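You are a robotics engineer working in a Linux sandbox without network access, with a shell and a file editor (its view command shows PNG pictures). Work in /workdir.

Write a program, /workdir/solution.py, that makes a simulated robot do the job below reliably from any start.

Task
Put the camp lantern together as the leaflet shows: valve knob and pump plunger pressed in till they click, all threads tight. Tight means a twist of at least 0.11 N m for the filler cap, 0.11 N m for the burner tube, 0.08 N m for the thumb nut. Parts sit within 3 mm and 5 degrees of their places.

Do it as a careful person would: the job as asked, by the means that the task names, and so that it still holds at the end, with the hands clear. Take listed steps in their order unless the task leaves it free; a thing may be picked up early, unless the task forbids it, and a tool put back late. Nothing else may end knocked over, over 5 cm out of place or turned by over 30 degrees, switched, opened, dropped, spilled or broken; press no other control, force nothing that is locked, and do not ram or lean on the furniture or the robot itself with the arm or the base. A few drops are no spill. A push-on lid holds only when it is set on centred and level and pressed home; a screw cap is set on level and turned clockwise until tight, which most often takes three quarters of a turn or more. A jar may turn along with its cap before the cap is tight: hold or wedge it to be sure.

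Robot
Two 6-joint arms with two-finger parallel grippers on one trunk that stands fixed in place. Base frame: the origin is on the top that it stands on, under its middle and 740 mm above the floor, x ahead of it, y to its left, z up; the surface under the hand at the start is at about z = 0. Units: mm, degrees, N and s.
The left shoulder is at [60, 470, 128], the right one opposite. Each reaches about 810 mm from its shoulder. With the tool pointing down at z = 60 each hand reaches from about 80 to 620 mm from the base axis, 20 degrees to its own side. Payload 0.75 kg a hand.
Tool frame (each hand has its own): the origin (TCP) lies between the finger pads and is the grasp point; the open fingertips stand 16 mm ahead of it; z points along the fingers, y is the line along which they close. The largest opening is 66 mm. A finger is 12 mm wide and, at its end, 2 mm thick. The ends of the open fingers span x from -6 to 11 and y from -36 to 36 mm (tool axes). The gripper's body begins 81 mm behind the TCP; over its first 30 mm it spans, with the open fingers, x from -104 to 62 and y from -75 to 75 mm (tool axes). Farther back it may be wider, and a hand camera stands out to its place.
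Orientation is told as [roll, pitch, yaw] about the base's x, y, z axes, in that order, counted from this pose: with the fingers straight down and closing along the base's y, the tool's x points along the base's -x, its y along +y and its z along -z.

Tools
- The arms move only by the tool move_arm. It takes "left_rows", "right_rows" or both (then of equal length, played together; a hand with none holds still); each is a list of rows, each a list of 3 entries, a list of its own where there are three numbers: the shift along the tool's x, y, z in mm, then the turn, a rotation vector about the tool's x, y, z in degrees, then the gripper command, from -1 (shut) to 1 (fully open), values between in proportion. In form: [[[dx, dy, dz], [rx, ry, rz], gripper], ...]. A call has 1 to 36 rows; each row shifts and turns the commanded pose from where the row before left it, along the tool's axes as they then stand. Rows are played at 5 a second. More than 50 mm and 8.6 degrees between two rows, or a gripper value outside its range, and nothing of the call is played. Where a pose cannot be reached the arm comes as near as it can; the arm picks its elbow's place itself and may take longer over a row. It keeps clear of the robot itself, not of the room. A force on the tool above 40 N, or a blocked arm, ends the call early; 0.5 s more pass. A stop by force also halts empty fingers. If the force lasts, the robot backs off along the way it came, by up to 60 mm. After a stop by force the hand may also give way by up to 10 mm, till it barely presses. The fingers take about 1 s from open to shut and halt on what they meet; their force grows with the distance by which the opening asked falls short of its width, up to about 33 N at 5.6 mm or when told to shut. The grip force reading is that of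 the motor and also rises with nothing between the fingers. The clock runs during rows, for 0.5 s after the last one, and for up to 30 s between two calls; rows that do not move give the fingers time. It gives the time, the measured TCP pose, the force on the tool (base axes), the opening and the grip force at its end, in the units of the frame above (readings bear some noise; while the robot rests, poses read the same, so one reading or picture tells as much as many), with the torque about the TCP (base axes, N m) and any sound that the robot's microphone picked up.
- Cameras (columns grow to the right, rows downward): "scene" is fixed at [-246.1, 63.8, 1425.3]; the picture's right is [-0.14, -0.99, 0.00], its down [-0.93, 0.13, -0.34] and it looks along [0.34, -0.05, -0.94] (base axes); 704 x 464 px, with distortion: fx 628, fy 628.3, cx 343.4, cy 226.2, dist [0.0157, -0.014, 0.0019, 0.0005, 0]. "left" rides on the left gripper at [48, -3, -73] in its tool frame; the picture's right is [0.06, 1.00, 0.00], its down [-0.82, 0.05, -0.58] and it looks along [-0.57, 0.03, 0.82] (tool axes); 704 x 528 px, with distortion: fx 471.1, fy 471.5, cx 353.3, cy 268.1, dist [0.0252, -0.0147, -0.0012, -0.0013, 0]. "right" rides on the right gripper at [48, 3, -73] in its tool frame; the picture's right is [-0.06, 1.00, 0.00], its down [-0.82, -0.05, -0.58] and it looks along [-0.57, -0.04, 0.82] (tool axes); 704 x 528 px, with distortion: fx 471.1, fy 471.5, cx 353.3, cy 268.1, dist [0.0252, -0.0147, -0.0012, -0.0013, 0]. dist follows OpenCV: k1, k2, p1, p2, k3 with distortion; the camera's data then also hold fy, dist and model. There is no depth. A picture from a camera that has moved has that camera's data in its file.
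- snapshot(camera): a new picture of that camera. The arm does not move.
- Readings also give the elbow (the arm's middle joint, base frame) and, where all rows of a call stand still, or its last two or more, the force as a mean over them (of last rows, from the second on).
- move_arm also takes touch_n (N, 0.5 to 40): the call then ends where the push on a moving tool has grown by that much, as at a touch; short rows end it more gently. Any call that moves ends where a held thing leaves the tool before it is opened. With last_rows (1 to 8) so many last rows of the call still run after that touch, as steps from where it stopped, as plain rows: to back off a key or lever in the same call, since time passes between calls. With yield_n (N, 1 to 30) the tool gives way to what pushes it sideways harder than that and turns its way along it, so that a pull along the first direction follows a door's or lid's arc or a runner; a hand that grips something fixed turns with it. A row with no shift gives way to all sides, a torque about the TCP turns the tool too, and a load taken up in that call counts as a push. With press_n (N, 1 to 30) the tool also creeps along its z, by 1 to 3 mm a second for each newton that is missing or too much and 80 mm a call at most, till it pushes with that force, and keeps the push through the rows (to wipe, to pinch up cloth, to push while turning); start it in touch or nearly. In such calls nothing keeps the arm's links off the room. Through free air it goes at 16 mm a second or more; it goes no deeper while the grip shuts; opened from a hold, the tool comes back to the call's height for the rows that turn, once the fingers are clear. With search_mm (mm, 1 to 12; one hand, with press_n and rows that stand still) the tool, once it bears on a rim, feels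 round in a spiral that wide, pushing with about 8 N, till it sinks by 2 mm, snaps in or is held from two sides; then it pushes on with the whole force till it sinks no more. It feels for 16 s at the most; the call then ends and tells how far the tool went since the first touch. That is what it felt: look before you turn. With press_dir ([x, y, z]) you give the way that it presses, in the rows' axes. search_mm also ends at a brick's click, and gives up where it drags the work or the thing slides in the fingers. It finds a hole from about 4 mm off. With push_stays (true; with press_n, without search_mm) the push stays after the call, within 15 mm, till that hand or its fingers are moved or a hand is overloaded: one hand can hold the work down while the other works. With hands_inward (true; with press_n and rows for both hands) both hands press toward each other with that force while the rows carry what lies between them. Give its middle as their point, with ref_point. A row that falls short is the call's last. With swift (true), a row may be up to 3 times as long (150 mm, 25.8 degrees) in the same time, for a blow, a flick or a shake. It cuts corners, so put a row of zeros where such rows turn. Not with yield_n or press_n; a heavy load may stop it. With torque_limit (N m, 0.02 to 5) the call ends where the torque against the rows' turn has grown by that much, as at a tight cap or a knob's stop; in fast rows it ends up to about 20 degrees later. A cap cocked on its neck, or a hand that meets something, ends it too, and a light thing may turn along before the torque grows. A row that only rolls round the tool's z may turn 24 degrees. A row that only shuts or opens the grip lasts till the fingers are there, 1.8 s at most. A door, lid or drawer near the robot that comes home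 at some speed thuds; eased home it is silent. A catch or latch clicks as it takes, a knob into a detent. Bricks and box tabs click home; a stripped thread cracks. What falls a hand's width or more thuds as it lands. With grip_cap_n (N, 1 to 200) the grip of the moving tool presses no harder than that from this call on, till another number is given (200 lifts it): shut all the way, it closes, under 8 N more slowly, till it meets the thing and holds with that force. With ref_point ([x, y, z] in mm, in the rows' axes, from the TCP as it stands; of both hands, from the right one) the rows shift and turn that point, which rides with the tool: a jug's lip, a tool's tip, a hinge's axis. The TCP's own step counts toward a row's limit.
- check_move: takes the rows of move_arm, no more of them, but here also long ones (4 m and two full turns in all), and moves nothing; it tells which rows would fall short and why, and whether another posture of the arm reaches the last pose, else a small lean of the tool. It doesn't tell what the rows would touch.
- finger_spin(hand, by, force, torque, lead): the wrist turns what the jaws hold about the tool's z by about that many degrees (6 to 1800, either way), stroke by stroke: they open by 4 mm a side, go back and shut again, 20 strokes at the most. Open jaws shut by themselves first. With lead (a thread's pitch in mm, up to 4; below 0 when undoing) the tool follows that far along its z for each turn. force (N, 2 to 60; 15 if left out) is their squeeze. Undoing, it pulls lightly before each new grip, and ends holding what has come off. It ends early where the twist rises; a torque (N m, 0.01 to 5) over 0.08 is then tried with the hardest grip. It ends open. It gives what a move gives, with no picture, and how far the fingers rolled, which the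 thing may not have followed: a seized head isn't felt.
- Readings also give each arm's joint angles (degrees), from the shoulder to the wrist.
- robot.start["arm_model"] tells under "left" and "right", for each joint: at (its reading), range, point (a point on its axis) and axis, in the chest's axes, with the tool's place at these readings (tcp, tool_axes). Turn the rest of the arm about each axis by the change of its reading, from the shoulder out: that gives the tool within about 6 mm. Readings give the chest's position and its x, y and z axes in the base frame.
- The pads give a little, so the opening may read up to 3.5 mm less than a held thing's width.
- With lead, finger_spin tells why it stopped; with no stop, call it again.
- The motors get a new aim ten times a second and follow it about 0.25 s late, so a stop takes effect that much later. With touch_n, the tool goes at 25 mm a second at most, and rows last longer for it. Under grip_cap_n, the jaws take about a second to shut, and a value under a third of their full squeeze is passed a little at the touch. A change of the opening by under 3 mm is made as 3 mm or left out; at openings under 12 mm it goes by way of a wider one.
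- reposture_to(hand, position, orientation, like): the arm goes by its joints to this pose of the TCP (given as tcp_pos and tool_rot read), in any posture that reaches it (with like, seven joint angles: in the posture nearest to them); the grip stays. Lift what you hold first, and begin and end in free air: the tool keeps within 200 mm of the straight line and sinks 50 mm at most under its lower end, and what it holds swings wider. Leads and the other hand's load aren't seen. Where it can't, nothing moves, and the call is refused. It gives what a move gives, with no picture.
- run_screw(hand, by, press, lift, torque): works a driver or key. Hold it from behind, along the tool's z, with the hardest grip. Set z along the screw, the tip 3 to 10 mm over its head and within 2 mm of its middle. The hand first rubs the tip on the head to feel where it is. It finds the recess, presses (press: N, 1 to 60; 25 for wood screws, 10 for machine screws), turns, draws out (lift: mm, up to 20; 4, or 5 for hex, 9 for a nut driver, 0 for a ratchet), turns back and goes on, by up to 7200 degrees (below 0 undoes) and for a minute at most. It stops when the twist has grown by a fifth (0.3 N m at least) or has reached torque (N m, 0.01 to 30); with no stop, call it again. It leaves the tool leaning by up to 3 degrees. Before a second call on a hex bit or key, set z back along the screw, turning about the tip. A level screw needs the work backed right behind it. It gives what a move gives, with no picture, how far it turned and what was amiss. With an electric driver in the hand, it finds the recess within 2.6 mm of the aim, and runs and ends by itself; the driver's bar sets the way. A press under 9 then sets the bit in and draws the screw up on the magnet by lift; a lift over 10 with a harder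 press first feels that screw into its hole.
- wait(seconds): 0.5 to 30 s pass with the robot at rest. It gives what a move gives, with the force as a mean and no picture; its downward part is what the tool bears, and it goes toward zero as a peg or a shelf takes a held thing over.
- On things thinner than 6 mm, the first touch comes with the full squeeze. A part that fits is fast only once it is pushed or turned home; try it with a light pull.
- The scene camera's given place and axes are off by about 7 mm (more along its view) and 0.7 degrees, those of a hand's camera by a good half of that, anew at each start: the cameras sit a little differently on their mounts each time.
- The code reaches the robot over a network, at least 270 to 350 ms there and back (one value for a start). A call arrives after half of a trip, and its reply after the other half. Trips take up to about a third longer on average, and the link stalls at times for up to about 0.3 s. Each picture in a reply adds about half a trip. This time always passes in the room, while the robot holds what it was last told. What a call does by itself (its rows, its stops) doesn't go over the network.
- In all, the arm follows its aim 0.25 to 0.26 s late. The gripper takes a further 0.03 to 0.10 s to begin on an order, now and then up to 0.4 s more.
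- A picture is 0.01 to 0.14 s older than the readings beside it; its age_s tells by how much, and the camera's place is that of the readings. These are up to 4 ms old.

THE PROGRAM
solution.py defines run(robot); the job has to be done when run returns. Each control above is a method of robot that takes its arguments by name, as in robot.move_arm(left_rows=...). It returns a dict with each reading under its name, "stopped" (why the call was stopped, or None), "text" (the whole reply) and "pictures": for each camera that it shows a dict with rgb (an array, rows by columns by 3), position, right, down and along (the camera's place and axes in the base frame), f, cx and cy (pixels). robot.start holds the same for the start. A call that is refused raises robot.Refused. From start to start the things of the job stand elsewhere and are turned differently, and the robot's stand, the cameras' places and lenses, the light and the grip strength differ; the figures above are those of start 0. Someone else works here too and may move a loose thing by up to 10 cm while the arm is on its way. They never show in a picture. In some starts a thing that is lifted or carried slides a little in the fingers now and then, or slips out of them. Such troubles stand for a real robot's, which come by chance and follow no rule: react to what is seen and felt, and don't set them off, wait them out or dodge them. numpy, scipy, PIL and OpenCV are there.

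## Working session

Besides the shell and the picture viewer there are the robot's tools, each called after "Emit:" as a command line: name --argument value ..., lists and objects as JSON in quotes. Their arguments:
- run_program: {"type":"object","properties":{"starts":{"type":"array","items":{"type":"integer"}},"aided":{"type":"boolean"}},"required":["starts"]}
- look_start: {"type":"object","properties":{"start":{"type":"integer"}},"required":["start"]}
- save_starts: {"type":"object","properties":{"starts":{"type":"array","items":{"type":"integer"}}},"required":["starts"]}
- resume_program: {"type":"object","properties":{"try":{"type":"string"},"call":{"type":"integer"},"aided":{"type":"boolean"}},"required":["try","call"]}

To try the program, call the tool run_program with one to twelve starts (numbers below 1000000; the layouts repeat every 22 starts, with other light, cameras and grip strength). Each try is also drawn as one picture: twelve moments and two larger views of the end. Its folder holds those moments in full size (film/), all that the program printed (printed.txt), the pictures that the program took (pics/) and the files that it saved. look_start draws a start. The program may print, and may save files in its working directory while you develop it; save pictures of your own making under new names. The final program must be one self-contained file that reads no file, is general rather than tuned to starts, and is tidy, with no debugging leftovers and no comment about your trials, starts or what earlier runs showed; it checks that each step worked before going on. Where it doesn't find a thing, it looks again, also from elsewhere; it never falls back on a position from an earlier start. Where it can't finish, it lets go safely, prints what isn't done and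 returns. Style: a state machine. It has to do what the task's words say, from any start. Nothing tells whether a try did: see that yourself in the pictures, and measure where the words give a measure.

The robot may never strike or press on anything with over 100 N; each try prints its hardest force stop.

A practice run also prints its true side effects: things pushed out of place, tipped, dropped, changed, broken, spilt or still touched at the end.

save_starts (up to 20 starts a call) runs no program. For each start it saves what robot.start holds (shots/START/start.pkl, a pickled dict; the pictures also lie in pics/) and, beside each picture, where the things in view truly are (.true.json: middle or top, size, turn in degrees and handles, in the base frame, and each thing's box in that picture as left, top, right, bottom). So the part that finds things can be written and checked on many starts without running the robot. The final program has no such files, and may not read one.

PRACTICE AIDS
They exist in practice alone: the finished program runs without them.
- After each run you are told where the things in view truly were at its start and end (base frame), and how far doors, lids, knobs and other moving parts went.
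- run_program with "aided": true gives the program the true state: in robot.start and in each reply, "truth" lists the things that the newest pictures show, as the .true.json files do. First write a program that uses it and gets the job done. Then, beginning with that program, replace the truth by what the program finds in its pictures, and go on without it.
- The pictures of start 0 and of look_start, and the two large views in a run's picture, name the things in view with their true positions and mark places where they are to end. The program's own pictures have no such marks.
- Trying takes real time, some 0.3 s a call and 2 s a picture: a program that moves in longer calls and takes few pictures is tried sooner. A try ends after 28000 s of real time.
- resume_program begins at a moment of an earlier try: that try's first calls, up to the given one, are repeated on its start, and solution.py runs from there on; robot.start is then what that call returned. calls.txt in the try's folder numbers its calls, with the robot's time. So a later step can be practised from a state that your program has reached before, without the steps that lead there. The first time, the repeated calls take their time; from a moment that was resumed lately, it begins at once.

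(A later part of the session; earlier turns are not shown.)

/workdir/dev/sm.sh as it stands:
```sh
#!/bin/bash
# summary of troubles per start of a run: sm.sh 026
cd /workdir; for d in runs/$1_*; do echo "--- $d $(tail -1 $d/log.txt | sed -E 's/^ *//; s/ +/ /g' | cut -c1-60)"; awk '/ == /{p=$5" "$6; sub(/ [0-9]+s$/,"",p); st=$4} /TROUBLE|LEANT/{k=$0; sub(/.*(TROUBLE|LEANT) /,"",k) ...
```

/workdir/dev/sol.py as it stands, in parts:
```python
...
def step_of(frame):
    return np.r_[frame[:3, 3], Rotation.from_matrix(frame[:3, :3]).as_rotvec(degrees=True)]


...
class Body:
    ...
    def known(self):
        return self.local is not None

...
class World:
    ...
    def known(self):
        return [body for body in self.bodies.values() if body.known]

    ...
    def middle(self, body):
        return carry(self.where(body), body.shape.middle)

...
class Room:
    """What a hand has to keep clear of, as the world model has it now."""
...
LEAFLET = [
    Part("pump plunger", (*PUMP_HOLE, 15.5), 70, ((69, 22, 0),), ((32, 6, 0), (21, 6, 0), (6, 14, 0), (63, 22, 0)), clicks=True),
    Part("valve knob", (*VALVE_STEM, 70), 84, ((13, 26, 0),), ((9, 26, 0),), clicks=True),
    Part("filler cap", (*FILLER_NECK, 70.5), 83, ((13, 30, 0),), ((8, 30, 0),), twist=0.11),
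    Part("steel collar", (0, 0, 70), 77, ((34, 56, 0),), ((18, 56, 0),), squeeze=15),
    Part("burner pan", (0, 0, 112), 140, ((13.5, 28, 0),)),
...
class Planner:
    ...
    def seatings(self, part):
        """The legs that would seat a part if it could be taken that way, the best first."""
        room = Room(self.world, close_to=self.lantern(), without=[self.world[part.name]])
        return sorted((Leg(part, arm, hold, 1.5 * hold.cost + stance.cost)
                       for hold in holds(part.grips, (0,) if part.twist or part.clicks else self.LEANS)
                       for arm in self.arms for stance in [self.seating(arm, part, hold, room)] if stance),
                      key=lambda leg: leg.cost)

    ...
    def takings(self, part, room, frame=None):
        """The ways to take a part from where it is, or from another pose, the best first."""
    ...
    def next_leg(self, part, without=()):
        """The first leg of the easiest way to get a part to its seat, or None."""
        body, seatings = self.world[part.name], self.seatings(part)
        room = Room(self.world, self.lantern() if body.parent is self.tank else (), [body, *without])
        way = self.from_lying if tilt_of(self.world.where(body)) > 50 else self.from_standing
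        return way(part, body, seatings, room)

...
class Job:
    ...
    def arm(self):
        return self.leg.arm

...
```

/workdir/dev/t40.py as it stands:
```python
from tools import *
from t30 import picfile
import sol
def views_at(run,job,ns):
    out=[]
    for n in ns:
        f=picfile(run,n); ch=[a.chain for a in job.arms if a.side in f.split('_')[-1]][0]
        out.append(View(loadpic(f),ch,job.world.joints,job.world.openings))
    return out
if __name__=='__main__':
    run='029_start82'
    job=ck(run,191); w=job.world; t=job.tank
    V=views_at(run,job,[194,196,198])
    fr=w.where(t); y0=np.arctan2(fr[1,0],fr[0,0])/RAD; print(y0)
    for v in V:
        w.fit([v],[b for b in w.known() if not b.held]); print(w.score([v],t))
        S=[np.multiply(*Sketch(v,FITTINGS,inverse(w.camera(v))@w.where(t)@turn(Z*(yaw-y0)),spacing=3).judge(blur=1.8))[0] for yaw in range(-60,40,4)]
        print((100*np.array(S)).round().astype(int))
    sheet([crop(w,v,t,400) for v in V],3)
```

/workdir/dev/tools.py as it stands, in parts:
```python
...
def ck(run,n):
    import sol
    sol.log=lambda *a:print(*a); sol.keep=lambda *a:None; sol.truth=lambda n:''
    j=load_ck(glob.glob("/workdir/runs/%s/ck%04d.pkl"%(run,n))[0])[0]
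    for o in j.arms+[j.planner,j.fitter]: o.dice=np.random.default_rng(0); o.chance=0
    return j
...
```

Emit:
run_program --starts '[69,73,74,89,92,103,107,109,90,93]' --aided true

```text
start 69: the program ran to its end; ended at 1727 s after 974 calls; force stops 0; side effects: none; picture: runs/031_start69/film.png
truly, at the start (base frame, mm): lantern tank middle [381.0, -106.0, 70.0], turned 6.0 degrees; steel collar middle [355.0, 210.0, 27.0], turned -90.0 degrees; burner pan middle [260.0, -472.0, 13.0], turned 179.0 degrees; mesh mantle middle [226.0, 247.0, 29.0], turned 84.0 degrees; lantern globe middle [380.0, -285.0, 56.0], turned -90.0 degrees; globe guard middle [402.0, -399.0, 53.0], turned 178.0 degrees; lantern hood middle [223.0, -293.0, 19.0], turned -98.0 degrees; filler cap middle [281.0, 156.0, 16.0], turned 75.0 degrees; valve knob middle [169.0, 199.0, 10.0], turned 52.0 degrees; pump plunger middle [328.0, 125.0, 16.0], turned 67.0 degrees; burner tube middle [360.0, 80.0, 71.0], turned -90.0 degrees; thumb nut middle [225.0, 80.0, 19.0], turned -90.0 degrees; green parts board middle [295.0, 150.0, 12.0], turned -90.0 degrees; lantern leaflet middle [575.0, 215.0, 133.0], turned -90.0 degrees; blue parts board middle [310.0, -360.0, 3.0], turned -90.0 degrees; teal t-shirt middle [569.0, -313.0, 30.0], its own corners (two of the hem, then the upper outer ends) [[577.0, -351.0, 4.0], [522.0, -338.0, 1.0], [565.0, -250.0, 1.0], [635.0, -375.0, 1.0]], the middle of its top edge [611.0, -315.0, 3.0], 20% lying open
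truly, at the end (base frame, mm): lantern tank middle [339.0, -128.0, 70.0], turned 1.0 degrees; steel collar middle [339.0, -128.0, 91.0], turned -149.0 degrees; burner pan middle [339.0, -128.0, 119.0], turned -135.0 degrees; mesh mantle middle [338.0, -128.0, 168.0], turned 24.0 degrees; lantern globe middle [339.0, -129.0, 166.0], turned -64.0 degrees; globe guard middle [337.0, -129.0, 163.0], turned -143.0 degrees; lantern hood middle [338.0, -128.0, 229.0], turned -96.0 degrees; filler cap middle [286.0, -129.0, 80.0], turned 43.0 degrees; valve knob middle [340.0, -182.0, 80.0], turned -15.0 degrees; burner tube middle [339.0, -128.0, 191.0], turned -147.0 degrees; thumb nut middle [339.0, -128.0, 254.0], turned -124.0 degrees; blue parts board middle [310.0, -360.0, 3.0], turned -90.0 degrees; yellow plug middle [172.0, -553.0, 6.0], turned -130.0 degrees; yellow plug lead middle [304.0, -567.0, 2.0]; yellow plug middle [172.0, -581.0, 6.0], turned 109.0 degrees; green parts board middle [295.0, 150.0, 12.0], turned -90.0 degrees
The lantern is put together.
calls 974 real 2782 cpu 240 MB 323 left []

start 73: the program ran to its end; ended at 1682 s after 956 calls; force stops 0; side effects: none; picture: runs/031_start73/film.png
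truly, at the start (base frame, mm): lantern tank middle [322.0, -96.0, 70.0], turned -67.0 degrees; steel collar middle [405.0, 267.0, 26.0], turned 102.0 degrees; burner pan middle [279.0, -455.0, 13.0], turned -111.0 degrees; mesh mantle middle [340.0, 80.0, 29.0], turned -90.0 degrees; lantern globe middle [464.0, -278.0, 56.0], turned 13.0 degrees; globe guard middle [427.0, -469.0, 53.0], turned 14.0 degrees; lantern hood middle [292.0, -287.0, 19.0], turned -90.0 degrees; filler cap middle [316.0, 225.0, 16.0], turned 52.0 degrees; valve knob middle [280.0, 100.0, 16.0], turned 3.0 degrees; pump plunger middle [420.0, -44.0, 10.0], turned -92.0 degrees; burner tube middle [410.0, 80.0, 71.0], turned -90.0 degrees; thumb nut middle [420.0, 179.0, 19.0], turned -16.0 degrees; green parts board middle [345.0, 150.0, 12.0], turned -90.0 degrees; lantern leaflet middle [620.0, 195.0, 133.0], turned -87.0 degrees; blue parts board middle [360.0, -360.0, 3.0], turned -90.0 degrees; teal t-shirt middle [619.0, -313.0, 30.0], its own corners (two of the hem, then the upper outer ends) [[627.0, -351.0, 4.0], [572.0, -338.0, 1.0], [615.0, -250.0, 1.0], [685.0, -375.0, 1.0]], the middle of its top edge [661.0, -315.0, 3.0], 20% lying open
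truly, at the end (base frame, mm): lantern tank middle [328.0, -99.0, 70.0], turned -76.0 degrees; steel collar middle [328.0, -99.0, 91.0], turned -69.0 degrees; burner pan middle [328.0, -100.0, 119.0], turned -65.0 degrees; mesh mantle middle [328.0, -99.0, 168.0], turned -103.0 degrees; lantern globe middle [329.0, -99.0, 166.0], turned 63.0 degrees; globe guard middle [329.0, -99.0, 163.0], turned 76.0 degrees; lantern hood middle [329.0, -99.0, 229.0], turned -94.0 degrees; filler cap middle [316.0, -48.0, 80.0], turned -16.0 degrees; valve knob middle [276.0, -112.0, 80.0], turned 41.0 degrees; pump plunger middle [341.0, -151.0, 53.0], turned 108.0 degrees; burner tube middle [328.0, -99.0, 191.0], turned -163.0 degrees; thumb nut middle [328.0, -99.0, 254.0], turned -73.0 degrees; blue parts board middle [360.0, -360.0, 3.0], turned -90.0 degrees; yellow plug middle [222.0, -581.0, 6.0], turned 109.0 degrees; yellow plug lead middle [354.0, -567.0, 2.0]; white plug middle [222.0, -601.0, 6.0], turned 129.0 degrees
The lantern is put together.
calls 956 real 2586 cpu 214 MB 323 left []

start 74: the program ran to its end; ended at 1873 s after 1059 calls; force stops 0; side effects: none; picture: runs/031_start74/film.png
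truly, at the start (base frame, mm): lantern tank middle [346.0, -92.0, 70.0], turned 94.0 degrees; steel collar middle [438.0, 264.0, 25.0], turned -179.0 degrees; burner pan middle [309.0, -457.0, 13.0], turned -176.0 degrees; mesh mantle middle [454.0, 63.0, 29.0], turned -174.0 degrees; lantern globe middle [430.0, -285.0, 56.0], turned -90.0 degrees; globe guard middle [451.0, -464.0, 53.0], turned 158.0 degrees; lantern hood middle [234.0, -269.0, 19.0], turned -86.0 degrees; filler cap middle [338.0, 207.0, 16.0], turned -1.0 degrees; valve knob middle [352.0, 139.0, 16.0], turned 140.0 degrees; pump plunger middle [404.0, 131.0, 16.0], turned 7.0 degrees; burner tube middle [410.0, 80.0, 71.0], turned -90.0 degrees; thumb nut middle [275.0, 80.0, 19.0], turned -90.0 degrees; green parts board middle [345.0, 150.0, 12.0], turned -90.0 degrees; lantern leaflet middle [627.0, 141.0, 133.0], turned -89.0 degrees; blue parts board middle [360.0, -360.0, 3.0], turned -90.0 degrees; teal t-shirt middle [619.0, -313.0, 30.0], its own corners (two of the hem, then the upper outer ends) [[627.0, -351.0, 4.0], [572.0, -338.0, 1.0], [615.0, -250.0, 1.0], [685.0, -375.0, 1.0]], the middle of its top edge [661.0, -315.0, 3.0], 20% lying open
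truly, at the end (base frame, mm): lantern tank middle [333.0, -120.0, 70.0], turned 83.0 degrees; steel collar middle [333.0, -121.0, 91.0], turned 87.0 degrees; burner pan middle [334.0, -120.0, 119.0], turned -131.0 degrees; mesh mantle middle [333.0, -120.0, 168.0], turned 141.0 degrees; lantern globe middle [333.0, -120.0, 166.0], turned -56.0 degrees; globe guard middle [332.0, -121.0, 163.0], turned -134.0 degrees; lantern hood middle [332.0, -121.0, 229.0], turned -52.0 degrees; filler cap middle [327.0, -173.0, 80.0], turned -39.0 degrees; valve knob middle [387.0, -127.0, 80.0], turned 67.0 degrees; pump plunger middle [339.0, -68.0, 53.0], turned 66.0 degrees; burner tube middle [333.0, -120.0, 191.0], turned -171.0 degrees; thumb nut middle [333.0, -120.0, 254.0], turned -80.0 degrees; blue parts board middle [360.0, -360.0, 3.0], turned -90.0 degrees; yellow plug middle [222.0, -553.0, 6.0], turned -130.0 degrees; yellow plug middle [222.0, -581.0, 6.0], turned 109.0 degrees; yellow plug lead middle [354.0, -567.0, 2.0]
The lantern is put together.
calls 1059 real 2915 cpu 237 MB 323 left []

start 89: the program ran to its end; ended at 1674 s after 922 calls; force stops 0; side effects: none; picture: runs/031_start89/film.png
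truly, at the start (base frame, mm): lantern tank middle [234.0, -97.0, 70.0], turned 6.0 degrees; steel collar middle [366.0, 145.0, 27.0], turned -141.0 degrees; burner pan middle [240.0, -432.0, 13.0], turned -88.0 degrees; mesh mantle middle [290.0, 80.0, 29.0], turned -90.0 degrees; lantern globe middle [304.0, -292.0, 56.0], turned -84.0 degrees; globe guard middle [385.0, -427.0, 53.0], turned -88.0 degrees; lantern hood middle [175.0, -274.0, 19.0], turned -93.0 degrees; filler cap middle [167.0, 135.0, 10.0], turned -50.0 degrees; valve knob middle [248.0, 148.0, 16.0], turned -168.0 degrees; pump plunger middle [397.0, 33.0, 10.0], turned -107.0 degrees; burner tube middle [360.0, 80.0, 71.0], turned -90.0 degrees; thumb nut middle [201.0, 63.0, 19.0], turned -55.0 degrees; green parts board middle [295.0, 150.0, 12.0], turned -90.0 degrees; blue parts board middle [312.0, -355.0, 3.0], turned -88.0 degrees; lantern leaflet middle [581.0, 210.0, 133.0], turned -92.0 degrees; teal t-shirt middle [569.0, -313.0, 30.0], its own corners (two of the hem, then the upper outer ends) [[577.0, -351.0, 4.0], [522.0, -338.0, 1.0], [565.0, -250.0, 1.0], [635.0, -375.0, 1.0]], the middle of its top edge [611.0, -315.0, 3.0], 20% lying open
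truly, at the end (base frame, mm): lantern tank middle [234.0, -101.0, 70.0], turned 8.0 degrees; steel collar middle [234.0, -102.0, 91.0], turned -144.0 degrees; burner pan middle [233.0, -102.0, 119.0], turned -47.0 degrees; mesh mantle middle [234.0, -101.0, 168.0], turned -79.0 degrees; lantern globe middle [234.0, -101.0, 166.0], turned 17.0 degrees; globe guard middle [234.0, -104.0, 163.0], turned 34.0 degrees; lantern hood middle [234.0, -101.0, 229.0], turned -73.0 degrees; filler cap middle [181.0, -109.0, 80.0], turned -9.0 degrees; valve knob middle [241.0, -155.0, 80.0], turned -50.0 degrees; pump plunger middle [286.0, -94.0, 53.0], turned 40.0 degrees; burner tube middle [234.0, -101.0, 191.0], turned -125.0 degrees; thumb nut middle [234.0, -101.0, 254.0], turned -31.0 degrees; blue parts board middle [312.0, -355.0, 3.0], turned -88.0 degrees; yellow plug middle [172.0, -553.0, 6.0], turned -130.0 degrees; yellow plug middle [172.0, -581.0, 6.0], turned 109.0 degrees; green parts board middle [294.0, 150.0, 12.0], turned -90.0 degrees
burner tube: it is not in the fingers as it should be
The lantern is put together.
calls 922 real 2797 cpu 239 MB 323 left []

start 92: the program ran to its end; ended at 1848 s after 1000 calls; force stops 0; side effects: none; picture: runs/031_start92/film.png
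truly, at the start (base frame, mm): lantern tank middle [355.0, 1.0, 70.0], turned -82.0 degrees; steel collar middle [449.0, 353.0, 25.0], turned 157.0 degrees; burner pan middle [275.0, -334.0, 13.0], turned -91.0 degrees; mesh mantle middle [441.0, 84.0, 17.0], turned 174.0 degrees; lantern globe middle [450.0, -236.0, 56.0], turned -13.0 degrees; globe guard middle [404.0, -368.0, 53.0], turned 98.0 degrees; lantern hood middle [285.0, -186.0, 19.0], turned -91.0 degrees; filler cap middle [320.0, 232.0, 16.0], turned -5.0 degrees; valve knob middle [248.0, 238.0, 16.0], turned -118.0 degrees; pump plunger middle [360.0, 128.0, 13.0], turned -28.0 degrees; burner tube middle [410.0, 180.0, 71.0], turned -90.0 degrees; thumb nut middle [462.0, 206.0, 16.0], turned 44.0 degrees; green parts board middle [345.0, 250.0, 12.0], turned -90.0 degrees; blue parts board middle [351.0, -261.0, 3.0], turned -91.0 degrees; lantern leaflet middle [625.0, 315.0, 133.0], turned -90.0 degrees; teal t-shirt middle [619.0, -213.0, 30.0], its own corners (two of the hem, then the upper outer ends) [[627.0, -251.0, 4.0], [572.0, -238.0, 1.0], [615.0, -150.0, 1.0], [685.0, -275.0, 1.0]], the middle of its top edge [661.0, -215.0, 3.0], 20% lying open
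truly, at the end (base frame, mm): lantern tank middle [238.0, -36.0, 70.0], turned -93.0 degrees; steel collar middle [237.0, -36.0, 91.0], turned 84.0 degrees; burner pan middle [238.0, -36.0, 119.0], turned -52.0 degrees; mesh mantle middle [238.0, -36.0, 168.0], turned 4.0 degrees; lantern globe middle [240.0, -37.0, 166.0], turned 38.0 degrees; globe guard middle [240.0, -36.0, 163.0], turned 162.0 degrees; lantern hood middle [238.0, -37.0, 229.0], turned -93.0 degrees; filler cap middle [241.0, 17.0, 80.0], turned -4.0 degrees; valve knob middle [184.0, -33.0, 80.0], turned -79.0 degrees; pump plunger middle [235.0, -89.0, 53.0], turned 67.0 degrees; burner tube middle [238.0, -36.0, 191.0], turned -39.0 degrees; thumb nut middle [238.0, -36.0, 254.0], turned -139.0 degrees; yellow plug middle [222.0, -453.0, 6.0], turned -130.0 degrees; yellow plug middle [222.0, -481.0, 6.0], turned 109.0 degrees; white plug middle [222.0, -501.0, 6.0], turned 129.0 degrees; blue parts board middle [351.0, -262.0, 3.0], turned -91.0 degrees
globe guard: it does not sit in its place
The lantern is put together.
calls 1000 real 3009 cpu 248 MB 323 left []

start 103: the program ran to its end; ended at 1637 s after 935 calls; force stops 0; side effects: none; picture: runs/031_start103/film.png
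truly, at the start (base frame, mm): lantern tank middle [312.0, -78.0, 70.0], turned 156.0 degrees; steel collar middle [405.0, 210.0, 27.0], turned -90.0 degrees; burner pan middle [285.0, -435.0, 13.0], turned -90.0 degrees; mesh mantle middle [506.0, 53.0, 16.0], turned -89.0 degrees; lantern globe middle [446.0, -308.0, 56.0], turned -49.0 degrees; globe guard middle [461.0, -454.0, 53.0], turned 0.0 degrees; lantern hood middle [292.0, -287.0, 19.0], turned -90.0 degrees; filler cap middle [255.0, 136.0, 16.0], turned 75.0 degrees; valve knob middle [343.0, 219.0, 16.0], turned -132.0 degrees; pump plunger middle [368.0, 126.0, 16.0], turned 85.0 degrees; burner tube middle [410.0, 80.0, 71.0], turned -90.0 degrees; thumb nut middle [275.0, 80.0, 19.0], turned -90.0 degrees; green parts board middle [345.0, 150.0, 12.0], turned -90.0 degrees; lantern leaflet middle [623.0, 215.0, 133.0], turned -89.0 degrees; blue parts board middle [360.0, -360.0, 3.0], turned -90.0 degrees; teal t-shirt middle [619.0, -313.0, 30.0], its own corners (two of the hem, then the upper outer ends) [[627.0, -351.0, 4.0], [572.0, -338.0, 1.0], [615.0, -250.0, 1.0], [685.0, -375.0, 1.0]], the middle of its top edge [661.0, -315.0, 3.0], 20% lying open
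truly, at the end (base frame, mm): lantern tank middle [313.0, -82.0, 70.0], turned 148.0 degrees; steel collar middle [313.0, -82.0, 91.0], turned -58.0 degrees; burner pan middle [314.0, -82.0, 119.0], turned 34.0 degrees; mesh mantle middle [314.0, -82.0, 168.0], turned 8.0 degrees; lantern globe middle [313.0, -84.0, 166.0], turned -11.0 degrees; globe guard middle [313.0, -81.0, 163.0], turned 65.0 degrees; lantern hood middle [313.0, -81.0, 228.0], turned -77.0 degrees; valve knob middle [341.0, -36.0, 80.0], turned 171.0 degrees; pump plunger middle [268.0, -54.0, 53.0], turned 109.0 degrees; burner tube middle [313.0, -82.0, 191.0], turned -176.0 degrees; thumb nut middle [313.0, -82.0, 254.0], turned -1.0 degrees; blue parts board middle [360.0, -360.0, 3.0], turned -90.0 degrees; yellow plug middle [222.0, -581.0, 6.0], turned 109.0 degrees; yellow plug lead middle [354.0, -567.0, 2.0]; white plug middle [222.0, -601.0, 6.0], turned 129.0 degrees; green parts board middle [345.0, 150.0, 12.0], turned -90.0 degrees
burner pan: the right arm fell short: stopped in row 17 (right hand): the held thing left the tool; the commanded pose is now the measured one
mesh mantle: it is not in the fingers as it should be
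The lantern is put together.
calls 935 real 2618 cpu 239 MB 323 left []

start 107: the program ran to its end; ended at 1868 s after 1067 calls; force stops 0; side effects: none; picture: runs/031_start107/film.png
truly, at the start (base frame, mm): lantern tank middle [400.0, -99.0, 70.0], turned -103.0 degrees; steel collar middle [355.0, 228.0, 27.0], turned 88.0 degrees; burner pan middle [289.0, -434.0, 13.0], turned -89.0 degrees; mesh mantle middle [368.0, 147.0, 29.0], turned -144.0 degrees; lantern globe middle [431.0, -281.0, 56.0], turned -89.0 degrees; globe guard middle [426.0, -458.0, 53.0], turned -92.0 degrees; lantern hood middle [293.0, -286.0, 19.0], turned -89.0 degrees; filler cap middle [220.0, 198.0, 10.0], turned -123.0 degrees; valve knob middle [287.0, 201.0, 16.0], turned 110.0 degrees; pump plunger middle [418.0, 182.0, 16.0], turned 164.0 degrees; burner tube middle [410.0, 80.0, 71.0], turned -90.0 degrees; thumb nut middle [334.0, 67.0, 19.0], turned 125.0 degrees; green parts board middle [345.0, 150.0, 12.0], turned -90.0 degrees; blue parts board middle [363.0, -357.0, 3.0], turned -89.0 degrees; lantern leaflet middle [632.0, 195.0, 133.0], turned -92.0 degrees; teal t-shirt middle [619.0, -312.0, 30.0], its own corners (two of the hem, then the upper outer ends) [[627.0, -351.0, 4.0], [572.0, -338.0, 1.0], [615.0, -250.0, 1.0], [685.0, -375.0, 1.0]], the middle of its top edge [661.0, -315.0, 3.0], 20% lying open
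truly, at the end (base frame, mm): lantern tank middle [336.0, -124.0, 70.0], turned -116.0 degrees; steel collar middle [336.0, -124.0, 91.0], turned 111.0 degrees; burner pan middle [335.0, -124.0, 119.0], turned -53.0 degrees; mesh mantle middle [336.0, -123.0, 168.0], turned 153.0 degrees; lantern globe middle [336.0, -124.0, 166.0], turned -71.0 degrees; globe guard middle [334.0, -124.0, 163.0], turned -38.0 degrees; lantern hood middle [337.0, -123.0, 228.0], turned -87.0 degrees; filler cap middle [359.0, -76.0, 80.0], turned 144.0 degrees; valve knob middle [287.0, -100.0, 80.0], turned -44.0 degrees; pump plunger middle [313.0, -171.0, 53.0], turned 46.0 degrees; burner tube middle [336.0, -124.0, 191.0], turned -165.0 degrees; thumb nut middle [336.0, -124.0, 254.0], turned 45.0 degrees; blue parts board middle [363.0, -357.0, 3.0], turned -89.0 degrees; yellow plug lead middle [354.0, -567.0, 2.0]; green parts board middle [345.0, 150.0, 12.0], turned -90.0 degrees; white plug lead middle [354.0, -615.0, 2.0]
pump plunger: it is not in the fingers as it should be
pump plunger: the other hand does not see it
The lantern is put together.
calls 1067 real 3045 cpu 254 MB 323 left []

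start 109: the program ran to its end; ended at 2552 s after 1119 calls; force stops 0; side effects: none; picture: runs/031_start109/film.png
truly, at the start (base frame, mm): lantern tank middle [401.0, 7.0, 70.0], turned 4.0 degrees; steel collar middle [454.0, 297.0, 27.0], turned -47.0 degrees; burner pan middle [280.0, -345.0, 13.0], turned -87.0 degrees; mesh mantle middle [356.0, 145.0, 29.0], turned -129.0 degrees; lantern globe middle [433.0, -198.0, 56.0], turned 4.0 degrees; globe guard middle [439.0, -359.0, 53.0], turned -149.0 degrees; lantern hood middle [280.0, -197.0, 19.0], turned -87.0 degrees; filler cap middle [226.0, 243.0, 13.0], turned 54.0 degrees; valve knob middle [347.0, 215.0, 16.0], turned 104.0 degrees; pump plunger middle [397.0, 232.0, 16.0], turned 166.0 degrees; burner tube middle [410.0, 180.0, 71.0], turned -90.0 degrees; thumb nut middle [256.0, 161.0, 19.0], turned 75.0 degrees; blue parts board middle [352.0, -267.0, 3.0], turned -87.0 degrees; green parts board middle [345.0, 250.0, 12.0], turned -90.0 degrees; teal t-shirt middle [619.0, -213.0, 30.0], its own corners (two of the hem, then the upper outer ends) [[627.0, -251.0, 4.0], [572.0, -238.0, 1.0], [615.0, -150.0, 1.0], [685.0, -275.0, 1.0]], the middle of its top edge [661.0, -215.0, 3.0], 20% lying open; lantern leaflet middle [625.0, 315.0, 133.0], turned -90.0 degrees
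truly, at the end (base frame, mm): lantern tank middle [229.0, -40.0, 70.0], turned 8.0 degrees; steel collar middle [230.0, -40.0, 91.0], turned -35.0 degrees; burner pan middle [280.0, -345.0, 13.0], turned -88.0 degrees; mesh mantle middle [356.0, 145.0, 29.0], turned -129.0 degrees; lantern globe middle [487.0, -203.0, 56.0], turned 5.0 degrees; globe guard middle [149.0, -219.0, 47.0], turned -130.0 degrees; lantern hood middle [380.0, -184.0, 19.0], turned -100.0 degrees; filler cap middle [177.0, -47.0, 80.0], turned 106.0 degrees; valve knob middle [237.0, -93.0, 80.0], turned 9.0 degrees; pump plunger middle [282.0, -32.0, 53.0], turned 24.0 degrees; burner tube middle [410.0, 180.0, 71.0], turned -90.0 degrees; thumb nut middle [256.0, 161.0, 19.0], turned 75.0 degrees; yellow plug middle [222.0, -453.0, 6.0], turned -130.0 degrees; yellow plug middle [222.0, -481.0, 6.0], turned 109.0 degrees; white plug middle [222.0, -501.0, 6.0], turned 129.0 degrees; yellow plug lead middle [354.0, -467.0, 2.0]
filler cap: it is gone from under the hand
Not done: burner pan, burner tube, mesh mantle, lantern globe, globe guard, lantern hood, thumb nut
calls 1119 real 4479 cpu 1081 MB 323 left ['burner pan']

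start 90: the program ran to its end; ended at 1629 s after 886 calls; force stops 0; side effects: none; picture: runs/031_start90/film.png
truly, at the start (base frame, mm): lantern tank middle [306.0, -82.0, 70.0], turned -73.0 degrees; steel collar middle [367.0, 233.0, 27.0], turned -177.0 degrees; burner pan middle [292.0, -427.0, 13.0], turned -92.0 degrees; mesh mantle middle [283.0, 74.0, 29.0], turned 79.0 degrees; lantern globe middle [442.0, -282.0, 56.0], turned -92.0 degrees; globe guard middle [441.0, -455.0, 53.0], turned -179.0 degrees; lantern hood middle [270.0, -276.0, 19.0], turned 76.0 degrees; filler cap middle [353.0, 124.0, 16.0], turned -44.0 degrees; valve knob middle [254.0, 132.0, 16.0], turned 8.0 degrees; pump plunger middle [473.0, 12.0, 10.0], turned -92.0 degrees; burner tube middle [410.0, 80.0, 71.0], turned -90.0 degrees; thumb nut middle [223.0, 65.0, 15.0], turned 150.0 degrees; green parts board middle [345.0, 150.0, 12.0], turned -90.0 degrees; blue parts board middle [370.0, -355.0, 3.0], turned -92.0 degrees; lantern leaflet middle [629.0, 172.0, 133.0], turned -90.0 degrees; teal t-shirt middle [619.0, -313.0, 30.0], its own corners (two of the hem, then the upper outer ends) [[627.0, -351.0, 4.0], [572.0, -338.0, 1.0], [615.0, -250.0, 1.0], [685.0, -375.0, 1.0]], the middle of its top edge [661.0, -315.0, 3.0], 20% lying open
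truly, at the end (base frame, mm): lantern tank middle [308.0, -82.0, 70.0], turned -88.0 degrees; steel collar middle [308.0, -83.0, 91.0], turned -125.0 degrees; burner pan middle [308.0, -83.0, 119.0], turned -69.0 degrees; mesh mantle middle [308.0, -82.0, 168.0], turned 61.0 degrees; lantern globe middle [308.0, -82.0, 166.0], turned -47.0 degrees; globe guard middle [306.0, -83.0, 163.0], turned -118.0 degrees; lantern hood middle [308.0, -82.0, 229.0], turned 86.0 degrees; filler cap middle [306.0, -29.0, 80.0], turned -56.0 degrees; valve knob middle [254.0, -85.0, 80.0], turned -91.0 degrees; pump plunger middle [310.0, -135.0, 53.0], turned -120.0 degrees; burner tube middle [308.0, -82.0, 191.0], turned -172.0 degrees; thumb nut middle [308.0, -82.0, 254.0], turned -155.0 degrees; blue parts board middle [370.0, -355.0, 3.0], turned -92.0 degrees; yellow plug lead middle [354.0, -567.0, 2.0]; green parts board middle [345.0, 150.0, 12.0], turned -90.0 degrees; white plug middle [222.0, -629.0, 6.0], turned 104.0 degrees
pump plunger: it is not in the fingers as it should be
valve knob: it is not in the fingers as it should be
steel collar: it is gone from under the hand
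The lantern is put together.
calls 886 real 2579 cpu 229 MB 323 left []

start 93: the program ran to its end; ended at 1722 s after 944 calls; force stops 0; side effects: none; picture: runs/031_start93/film.png
truly, at the start (base frame, mm): lantern tank middle [305.0, -91.0, 70.0], turned 19.0 degrees; steel collar middle [436.0, 272.0, 25.0], turned -146.0 degrees; burner pan middle [283.0, -428.0, 13.0], turned -90.0 degrees; mesh mantle middle [340.0, 80.0, 29.0], turned -90.0 degrees; lantern globe middle [445.0, -305.0, 56.0], turned -164.0 degrees; globe guard middle [428.0, -428.0, 53.0], turned -90.0 degrees; lantern hood middle [290.0, -280.0, 19.0], turned -90.0 degrees; filler cap middle [281.0, 157.0, 16.0], turned 98.0 degrees; valve knob middle [225.0, 184.0, 13.0], turned -11.0 degrees; pump plunger middle [336.0, 235.0, 16.0], turned -180.0 degrees; burner tube middle [410.0, 80.0, 71.0], turned -90.0 degrees; thumb nut middle [392.0, 124.0, 19.0], turned 81.0 degrees; green parts board middle [345.0, 150.0, 12.0], turned -90.0 degrees; blue parts board middle [358.0, -353.0, 3.0], turned -90.0 degrees; teal t-shirt middle [619.0, -313.0, 30.0], its own corners (two of the hem, then the upper outer ends) [[627.0, -351.0, 4.0], [572.0, -338.0, 1.0], [615.0, -250.0, 1.0], [685.0, -375.0, 1.0]], the middle of its top edge [661.0, -315.0, 3.0], 20% lying open; lantern leaflet middle [629.0, 213.0, 133.0], turned -91.0 degrees
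truly, at the end (base frame, mm): lantern tank middle [305.0, -101.0, 70.0], turned 13.0 degrees; steel collar middle [305.0, -102.0, 91.0], turned 97.0 degrees; burner pan middle [305.0, -102.0, 119.0], turned -56.0 degrees; mesh mantle middle [305.0, -101.0, 168.0], turned -85.0 degrees; lantern globe middle [306.0, -101.0, 166.0], turned -109.0 degrees; globe guard middle [305.0, -103.0, 163.0], turned -19.0 degrees; lantern hood middle [306.0, -101.0, 229.0], turned -80.0 degrees; filler cap middle [254.0, -113.0, 80.0], turned 64.0 degrees; valve knob middle [317.0, -154.0, 80.0], turned -82.0 degrees; pump plunger middle [357.0, -89.0, 53.0], turned 32.0 degrees; burner tube middle [305.0, -101.0, 191.0], turned -159.0 degrees; thumb nut middle [305.0, -101.0, 254.0], turned 35.0 degrees; blue parts board middle [358.0, -353.0, 3.0], turned -90.0 degrees; yellow plug middle [222.0, -553.0, 6.0], turned -130.0 degrees; yellow plug middle [222.0, -581.0, 6.0], turned 109.0 degrees; yellow plug lead middle [354.0, -567.0, 2.0]
The lantern is put together.
calls 944 real 2691 cpu 214 MB 323 left []
```

```bash
cd /workdir; dev/sm.sh 031 | cut -c1-140; for f in runs/029_*/log.txt runs/031_*/log.txt; do awk -v f=${f:5:12} '/ == /{p=$5" "$6} p=="globe guard"&&/ leg /{h=$8" "$9" "$10" "$11" "$12" "$13} p=="globe guard"&&/ aligned /{a=$6" "$7" "$8" "$9} p=="globe guard"&&/ checked /{print f,h,"|",a,"|",$4,$5,$6,$7,"|",$8,$9,$14,$15}' $f; done
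```

```text
--- runs/031_start103 934 1634s route left (1 0.70) 3 True
344 carry/burner pan: the right arm fell short: stopped in row 17 (right hand): the held thing left the tool; the commanded pose is 
571 deliver/mesh mantle: it is not in the fingers as it should be
--- runs/031_start107 1066 1864s route left (1 0.70) 3 True
69 hand_over/pump plunger: it is not in the fingers as it should be
75 hand_over/pump plunger: the other hand does not see it
--- runs/031_start109 1118 2548s route right (1 0.70) 3 True
281 pick/filler cap: it is gone from under the hand
--- runs/031_start69 973 1723s route left (1 0.70) 3 True
--- runs/031_start73 955 1678s route left (1 0.70) 3 True
--- runs/031_start74 1058 1870s route left (1 0.70) 3 True
--- runs/031_start89 921 1671s route left (1 0.70) 3 True
461 insert/burner tube: it is not in the fingers as it should be
--- runs/031_start90 885 1626s route left (1 0.70) 3 True
67 insert/pump plunger: it is not in the fingers as it should be
151 insert/valve knob: it is not in the fingers as it should be
275 pick/steel collar: it is gone from under the hand
--- runs/031_start92 999 1845s route left (1 0.70) 3 True
703 check/globe guard: it does not sit in its place
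--- runs/031_start93 943 1718s route left (1 0.70) 3 True
029_start71/ [-1.8 49.3 101.8 0.0 165.0 0.0] | [0.4 0.4 24.6 2.7] | [-1.6 1.7 0.8 0.2] | [301.0, -92.0] [302.0, -93.0]
029_start72/ [-1.8 49.3 101.8 0.0 165.0 0.0] | [-0.0 0.3 21.6 2.4] | [-0.2 0.5 0.4 0.3] | [333.0, -103.0] [333.0, -104.0]
029_start77/ [-1.8 49.3 101.8 0.0 165.0 0.0] | [0.4 0.1 22.3 2.6] | [-1.2 -0.0 0.3 0.3] | [317.0, -119.0] [318.0, -119.0]
029_start80/ [-1.8 49.3 101.8 0.0 165.0 0.0] | [0.1 0.4 23.6 0.3] | [-2.2 1.0 0.6 0.1] | [319.0, -116.0] [321.0, -116.0]
029_start82/ [-1.8 49.3 101.8 0.0 165.0 0.0] | [0.0 0.4 22.5 0.7] | [-1.9 0.9 0.4 0.2] | [298.0, -88.0] [300.0, -88.0]
029_start84/ [-1.8 49.3 101.8 0.0 165.0 0.0] | [-0.3 -0.4 22.8 0.3] | [-1.9 -0.9 0.3 0.2] | [318.0, -112.0] [320.0, -111.0]
031_start103 [-1.8 49.3 101.8 0.0 165.0 0.0] | [-0.1 0.7 21.1 0.0] | [2.1 -1.3 2.2 1.1] | [312.0, -81.0] [311.0, -80.0]
031_start107 [-1.8 49.3 101.8 0.0 165.0 0.0] | [0.3 0.3 22.7 0.3] | [-2.2 -0.4 0.4 0.1] | [335.0, -123.0] [338.0, -122.0]
031_start69/ [-1.8 49.3 101.8 0.0 165.0 0.0] | [-0.0 0.0 22.5 0.6] | [-1.6 0.1 0.6 0.4] | [338.0, -130.0] [339.0, -130.0]
031_start73/ [-1.8 49.3 101.8 0.0 165.0 0.0] | [-0.1 -0.7 22.1 0.1] | [1.1 1.8 0.6 0.2] | [325.0, -93.0] [324.0, -95.0]
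031_start74/ [-1.8 49.3 101.8 0.0 165.0 0.0] | [0.1 -0.2 20.8 0.2] | [-1.2 0.5 0.3 0.5] | [328.0, -114.0] [329.0, -114.0]
031_start89/ [-0.0 49.3 102.0 0.0 180.0 0.0] | [-0.0 -0.2 21.7 0.1] | [-1.0 -1.9 0.7 0.3] | [231.0, -103.0] [232.0, -101.0]
031_start90/ [-1.8 49.3 101.8 0.0 165.0 0.0] | [-0.8 -0.6 19.5 0.5] | [-2.5 0.1 0.6 0.2] | [301.0, -79.0] [303.0, -79.0]
031_start92/ [-1.8 49.3 101.8 0.0 165.0 0.0] | [0.0 -0.7 24.8 0.5] | [-1.6 0.3 4.2 1.9] | [236.0, -30.0] [236.0, -30.0]
031_start92/ [-1.8 49.3 101.8 0.0 165.0 0.0] | [-0.6 0.5 26.9 0.5] | [-2.0 0.8 0.2 0.2] | [234.0, -30.0] [235.0, -30.0]
031_start93/ [-1.8 49.3 101.8 0.0 165.0 0.0] | [-0.0 0.1 21.5 0.6] | [-1.7 -1.0 0.5 0.2] | [302.0, -98.0] [304.0, -96.0]
```

```bash
cd /workdir; awk '/== plan burner pan/{f=1} f' runs/031_start109/log.txt | grep -E " leg |TROUBLE|set down" | sed -E 's/^ *//; s/ +/ /g' | cut -c1-150 | head -40; grep -E "pulled|back_off" runs/031*/log.txt | sed -E 's/ +/ /g' | cut -c10-80 | tr '\n' ';'
```

```text
458 838s leg lantern hood right 0.07 [-0.0 0.0 29.0 0.0 180.0 0.0] [375.0 -180.0 6.0] False
482 906s set down [-0.5 -0.5 0.3 -0.6 0.5 0.2]
487 912s leg globe guard right 0.53 [-0.0 49.3 102.0 0.0 180.0 0.0] [140.0 -210.0 0.0] False
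508 975s set down [-0.6 -1.9 1.7 -1.1 0.1 0.3]
513 982s leg globe guard right 0.57 [-0.0 -49.3 102.0 0.0 180.0 0.0] [140.0 -210.0 0.0] False
535 1044s set down [-1.3 -1.9 -2.2 -2.2 0.8 -0.9]
540 1051s leg globe guard right 0.58 [-0.0 -49.3 102.0 0.0 180.0 0.0] [140.0 -210.0 0.0] False
565 1116s set down [0.6 -2.1 -1.0 -1.5 -0.0 -0.4]
570 1123s leg globe guard right 0.57 [-0.0 -49.3 102.0 0.0 180.0 0.0] [140.0 -210.0 0.0] False
589 1181s set down [0.1 -1.5 0.3 -1.3 -0.2 -0.3]
594 1188s leg globe guard right 0.57 [-0.0 -49.3 102.0 0.0 180.0 0.0] [140.0 -210.0 0.0] False
613 1244s set down [1.8 -3.3 0.2 -1.5 -0.5 -0.3]
618 1251s leg globe guard right 0.57 [-0.0 -49.3 102.0 0.0 180.0 0.0] [140.0 -210.0 0.0] False
636 1306s set down [1.0 -2.4 0.8 -1.3 -0.3 -0.8]
641 1313s leg globe guard right 0.57 [-0.0 -49.3 102.0 0.0 180.0 0.0] [140.0 -210.0 0.0] False
660 1370s set down [0.4 -3.0 -1.6 -1.8 -0.0 0.2]
665 1377s leg globe guard right 0.57 [-0.0 -49.3 102.0 0.0 180.0 0.0] [145.0 -210.0 0.0] False
684 1435s set down [0.7 -2.5 -1.6 -1.9 -0.3 -0.5]
689 1442s leg globe guard right 0.57 [-0.0 -49.3 102.0 0.0 180.0 0.0] [145.0 -210.0 0.0] False
708 1499s set down [-0.1 -3.2 -1.2 -1.9 -0.1 0.0]
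713 1506s leg globe guard right 0.57 [-0.0 -49.3 102.0 0.0 180.0 0.0] [145.0 -210.0 0.0] False
735 1566s set down [0.3 -3.5 0.3 -1.8 -0.1 -0.3]
740 1573s leg globe guard right 0.57 [-0.0 -49.3 102.0 0.0 180.0 0.0] [145.0 -210.0 0.0] False
761 1632s set down [1.2 -2.4 0.6 -1.4 -0.4 -0.6]
766 1638s leg globe guard right 0.57 [-0.0 -49.3 102.0 0.0 180.0 0.0] [145.0 -210.0 0.0] False
787 1698s set down [0.7 -3.5 -1.0 -2.0 -0.1 0.0]
792 1705s leg globe guard right 0.57 [-0.0 -49.3 102.0 0.0 180.0 0.0] [145.0 -210.0 0.0] False
811 1762s set down [2.4 -3.6 0.2 -1.2 -0.7 0.4]
816 1769s leg globe guard right 0.57 [-0.0 -49.3 102.0 0.0 180.0 0.0] [145.0 -210.0 0.0] False
833 1823s set down [1.6 -2.5 -0.1 -1.2 -0.8 -0.0]
838 1830s leg globe guard right 0.57 [-0.0 -49.3 102.0 0.0 180.0 0.0] [145.0 -210.0 0.0] False
858 1888s set down [1.8 -2.6 -2.1 -1.8 -0.4 0.2]
863 1895s leg globe guard right 0.59 [-0.0 -49.3 102.0 0.0 180.0 0.0] [145.0 -210.0 0.0] False
885 1956s set down [-0.4 -3.6 -1.7 -2.6 0.1 -0.4]
890 1963s leg globe guard right 0.57 [-0.0 -49.3 102.0 0.0 180.0 0.0] [145.0 -210.0 0.0] False
910 2021s set down [-0.1 -1.8 0.8 -1.4 0.6 -0.6]
915 2028s leg globe guard right 0.57 [-0.0 -49.3 102.0 0.0 180.0 0.0] [145.0 -210.0 0.0] False
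936 2087s set down [0.6 -2.1 -0.1 -1.5 -0.1 -0.4]
941 2094s leg globe guard right 0.57 [-0.0 -49.3 102.0 0.0 180.0 0.0] [145.0 -210.0 0.0] False
963 2155s set down [2.0 -3.2 -2.8 -1.9 -1.0 0.2]
start103/log.txt: 553 962s pulled 22.90 -27.27;start107/log.txt: 656 1127s pulled 22.60 -23.13;start69/log.txt: 601 1041s pulled 22.60 -27.81;start73/log.txt: 554 985s pulled 22.70 -19.54;start74/log.txt: 659 1161s pulled 22.40 -27.58;start89/log.txt: 556 1002s pulled 22.60 -19.98;start90/log.txt: 523 958s pulled 22.40 -23.66;start92/log.txt: 532 970s pulled 22.70 -27.75;start93/log.txt: 576 1037s pulled 22.50 -27.53;
```

```bash
cd /workdir; cat > dev/t44.py <<'E'
from t40 import *
P={p.name:p for p in LEAFLET}
for n in (458,487,513):
    job=ck('031_start109',n); w=job.world; sol.log=lambda *a:None
    print(n,{b.name[-5:]:w.middle(b)[:2].round().astype(int).tolist() for b in w.known() if b.parent is None})
    for pl in (job.planner,job.fitter):
        S=pl.seatings(P['burner pan']); print(' seatings',[(l.arm.side[0],round(float(l.cost),1),step_of(l.hold.frame)[4].round()) for l in S][:8])
        T=pl.takings(P['burner pan'],Room(w,(),[w['burner pan']])); print(' takings',[(l.arm.side[0],round(float(l.cost),1),step_of(l.hold.frame)[4].round()) for l in T][:8])
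        l=pl.next_leg(P['burner pan']); print(' leg',l and (l.cost,l.rest))
        for o in ('lantern hood','globe guard','lantern globe'):
            l=pl.next_leg(P['burner pan'],[w[o]]); print('  without',o,l and (l.cost,l.rest is None))
E
cd dev; python t44.py 2>&1 | sed 's/np.float64//g'
```

```text
458 {'tank': [225, -34], 'r pan': [274, -341], ' tube': [408, 185], 'antle': [353, 150], 'globe': [254, -366], 'guard': [433, -356], ' hood': [276, -192], 'b nut': [253, 166], 'stand': [408, 255], 'board': [346, -263]}
 seatings [('r', 0.6, (180.0)), ('l', 1.8, (180.0)), ('r', 2.0, (180.0)), ('l', 3.4, (180.0)), ('r', 3.7, (-165.0)), ('r', 3.7, (165.0)), ('l', 3.9, (165.0)), ('l', 4.8, (-165.0))]
 takings []
 leg None
  without lantern hood None
  without globe guard None
  without lantern globe ((1.0492814371546058), True)
 seatings [('r', 0.6, (180.0)), ('l', 1.8, (180.0)), ('r', 2.0, (180.0)), ('l', 3.4, (180.0)), ('r', 3.6, (-165.0)), ('r', 3.7, (165.0)), ('l', 3.9, (165.0)), ('l', 4.8, (-165.0))]
 takings []
 leg None
  without lantern hood None
  without globe guard None
  without lantern globe ((1.0492814371546058), True)
487 {'tank': [225, -34], 'r pan': [274, -341], ' tube': [408, 185], 'antle': [353, 150], 'globe': [254, -366], 'guard': [433, -356], ' hood': [375, -180], 'b nut': [253, 166], 'stand': [408, 255], 'board': [346, -263]}
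 seatings [('r', 0.6, (180.0)), ('l', 1.8, (180.0)), ('r', 2.0, (180.0)), ('l', 3.4, (180.0)), ('r', 3.7, (-165.0)), ('l', 3.8, (165.0)), ('r', 4.0, (165.0)), ('l', 4.9, (-165.0))]
 takings []
 leg None
  without lantern hood None
  without globe guard None
  without lantern globe ((1.0490591252434285), True)
 seatings [('r', 0.6, (180.0)), ('l', 1.8, (180.0)), ('r', 2.0, (180.0)), ('l', 3.4, (180.0)), ('r', 3.7, (-165.0)), ('l', 3.8, (165.0)), ('r', 4.0, (165.0)), ('l', 4.9, (-165.0))]
 takings []
 leg None
  without lantern hood None
  without globe guard None
  without lantern globe ((1.0490591252434285), True)
513 {'tank': [225, -35], 'r pan': [274, -341], ' tube': [408, 185], 'antle': [354, 150], 'globe': [254, -366], 'guard': [141, -211], ' hood': [375, -180], 'b nut': [253, 166], 'stand': [408, 255], 'board': [346, -263]}
 seatings [('r', 0.6, (180.0)), ('l', 1.8, (180.0)), ('r', 2.0, (180.0)), ('l', 3.4, (180.0)), ('r', 3.8, (-165.0)), ('l', 3.8, (165.0)), ('r', 4.0, (165.0)), ('l', 5.0, (-165.0))]
 takings []
 leg None
  without lantern hood None
  without globe guard None
  without lantern globe ((1.038992295804427), True)
 seatings [('r', 0.6, (180.0)), ('l', 1.8, (180.0)), ('r', 2.0, (180.0)), ('l', 3.4, (180.0)), ('r', 3.8, (-165.0)), ('l', 3.8, (165.0)), ('r', 4.0, (165.0)), ('l', 5.0, (-165.0))]
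 takings []
 leg None
  without lantern hood None
  without globe guard None
  without lantern globe ((1.038992295804427), True)
```

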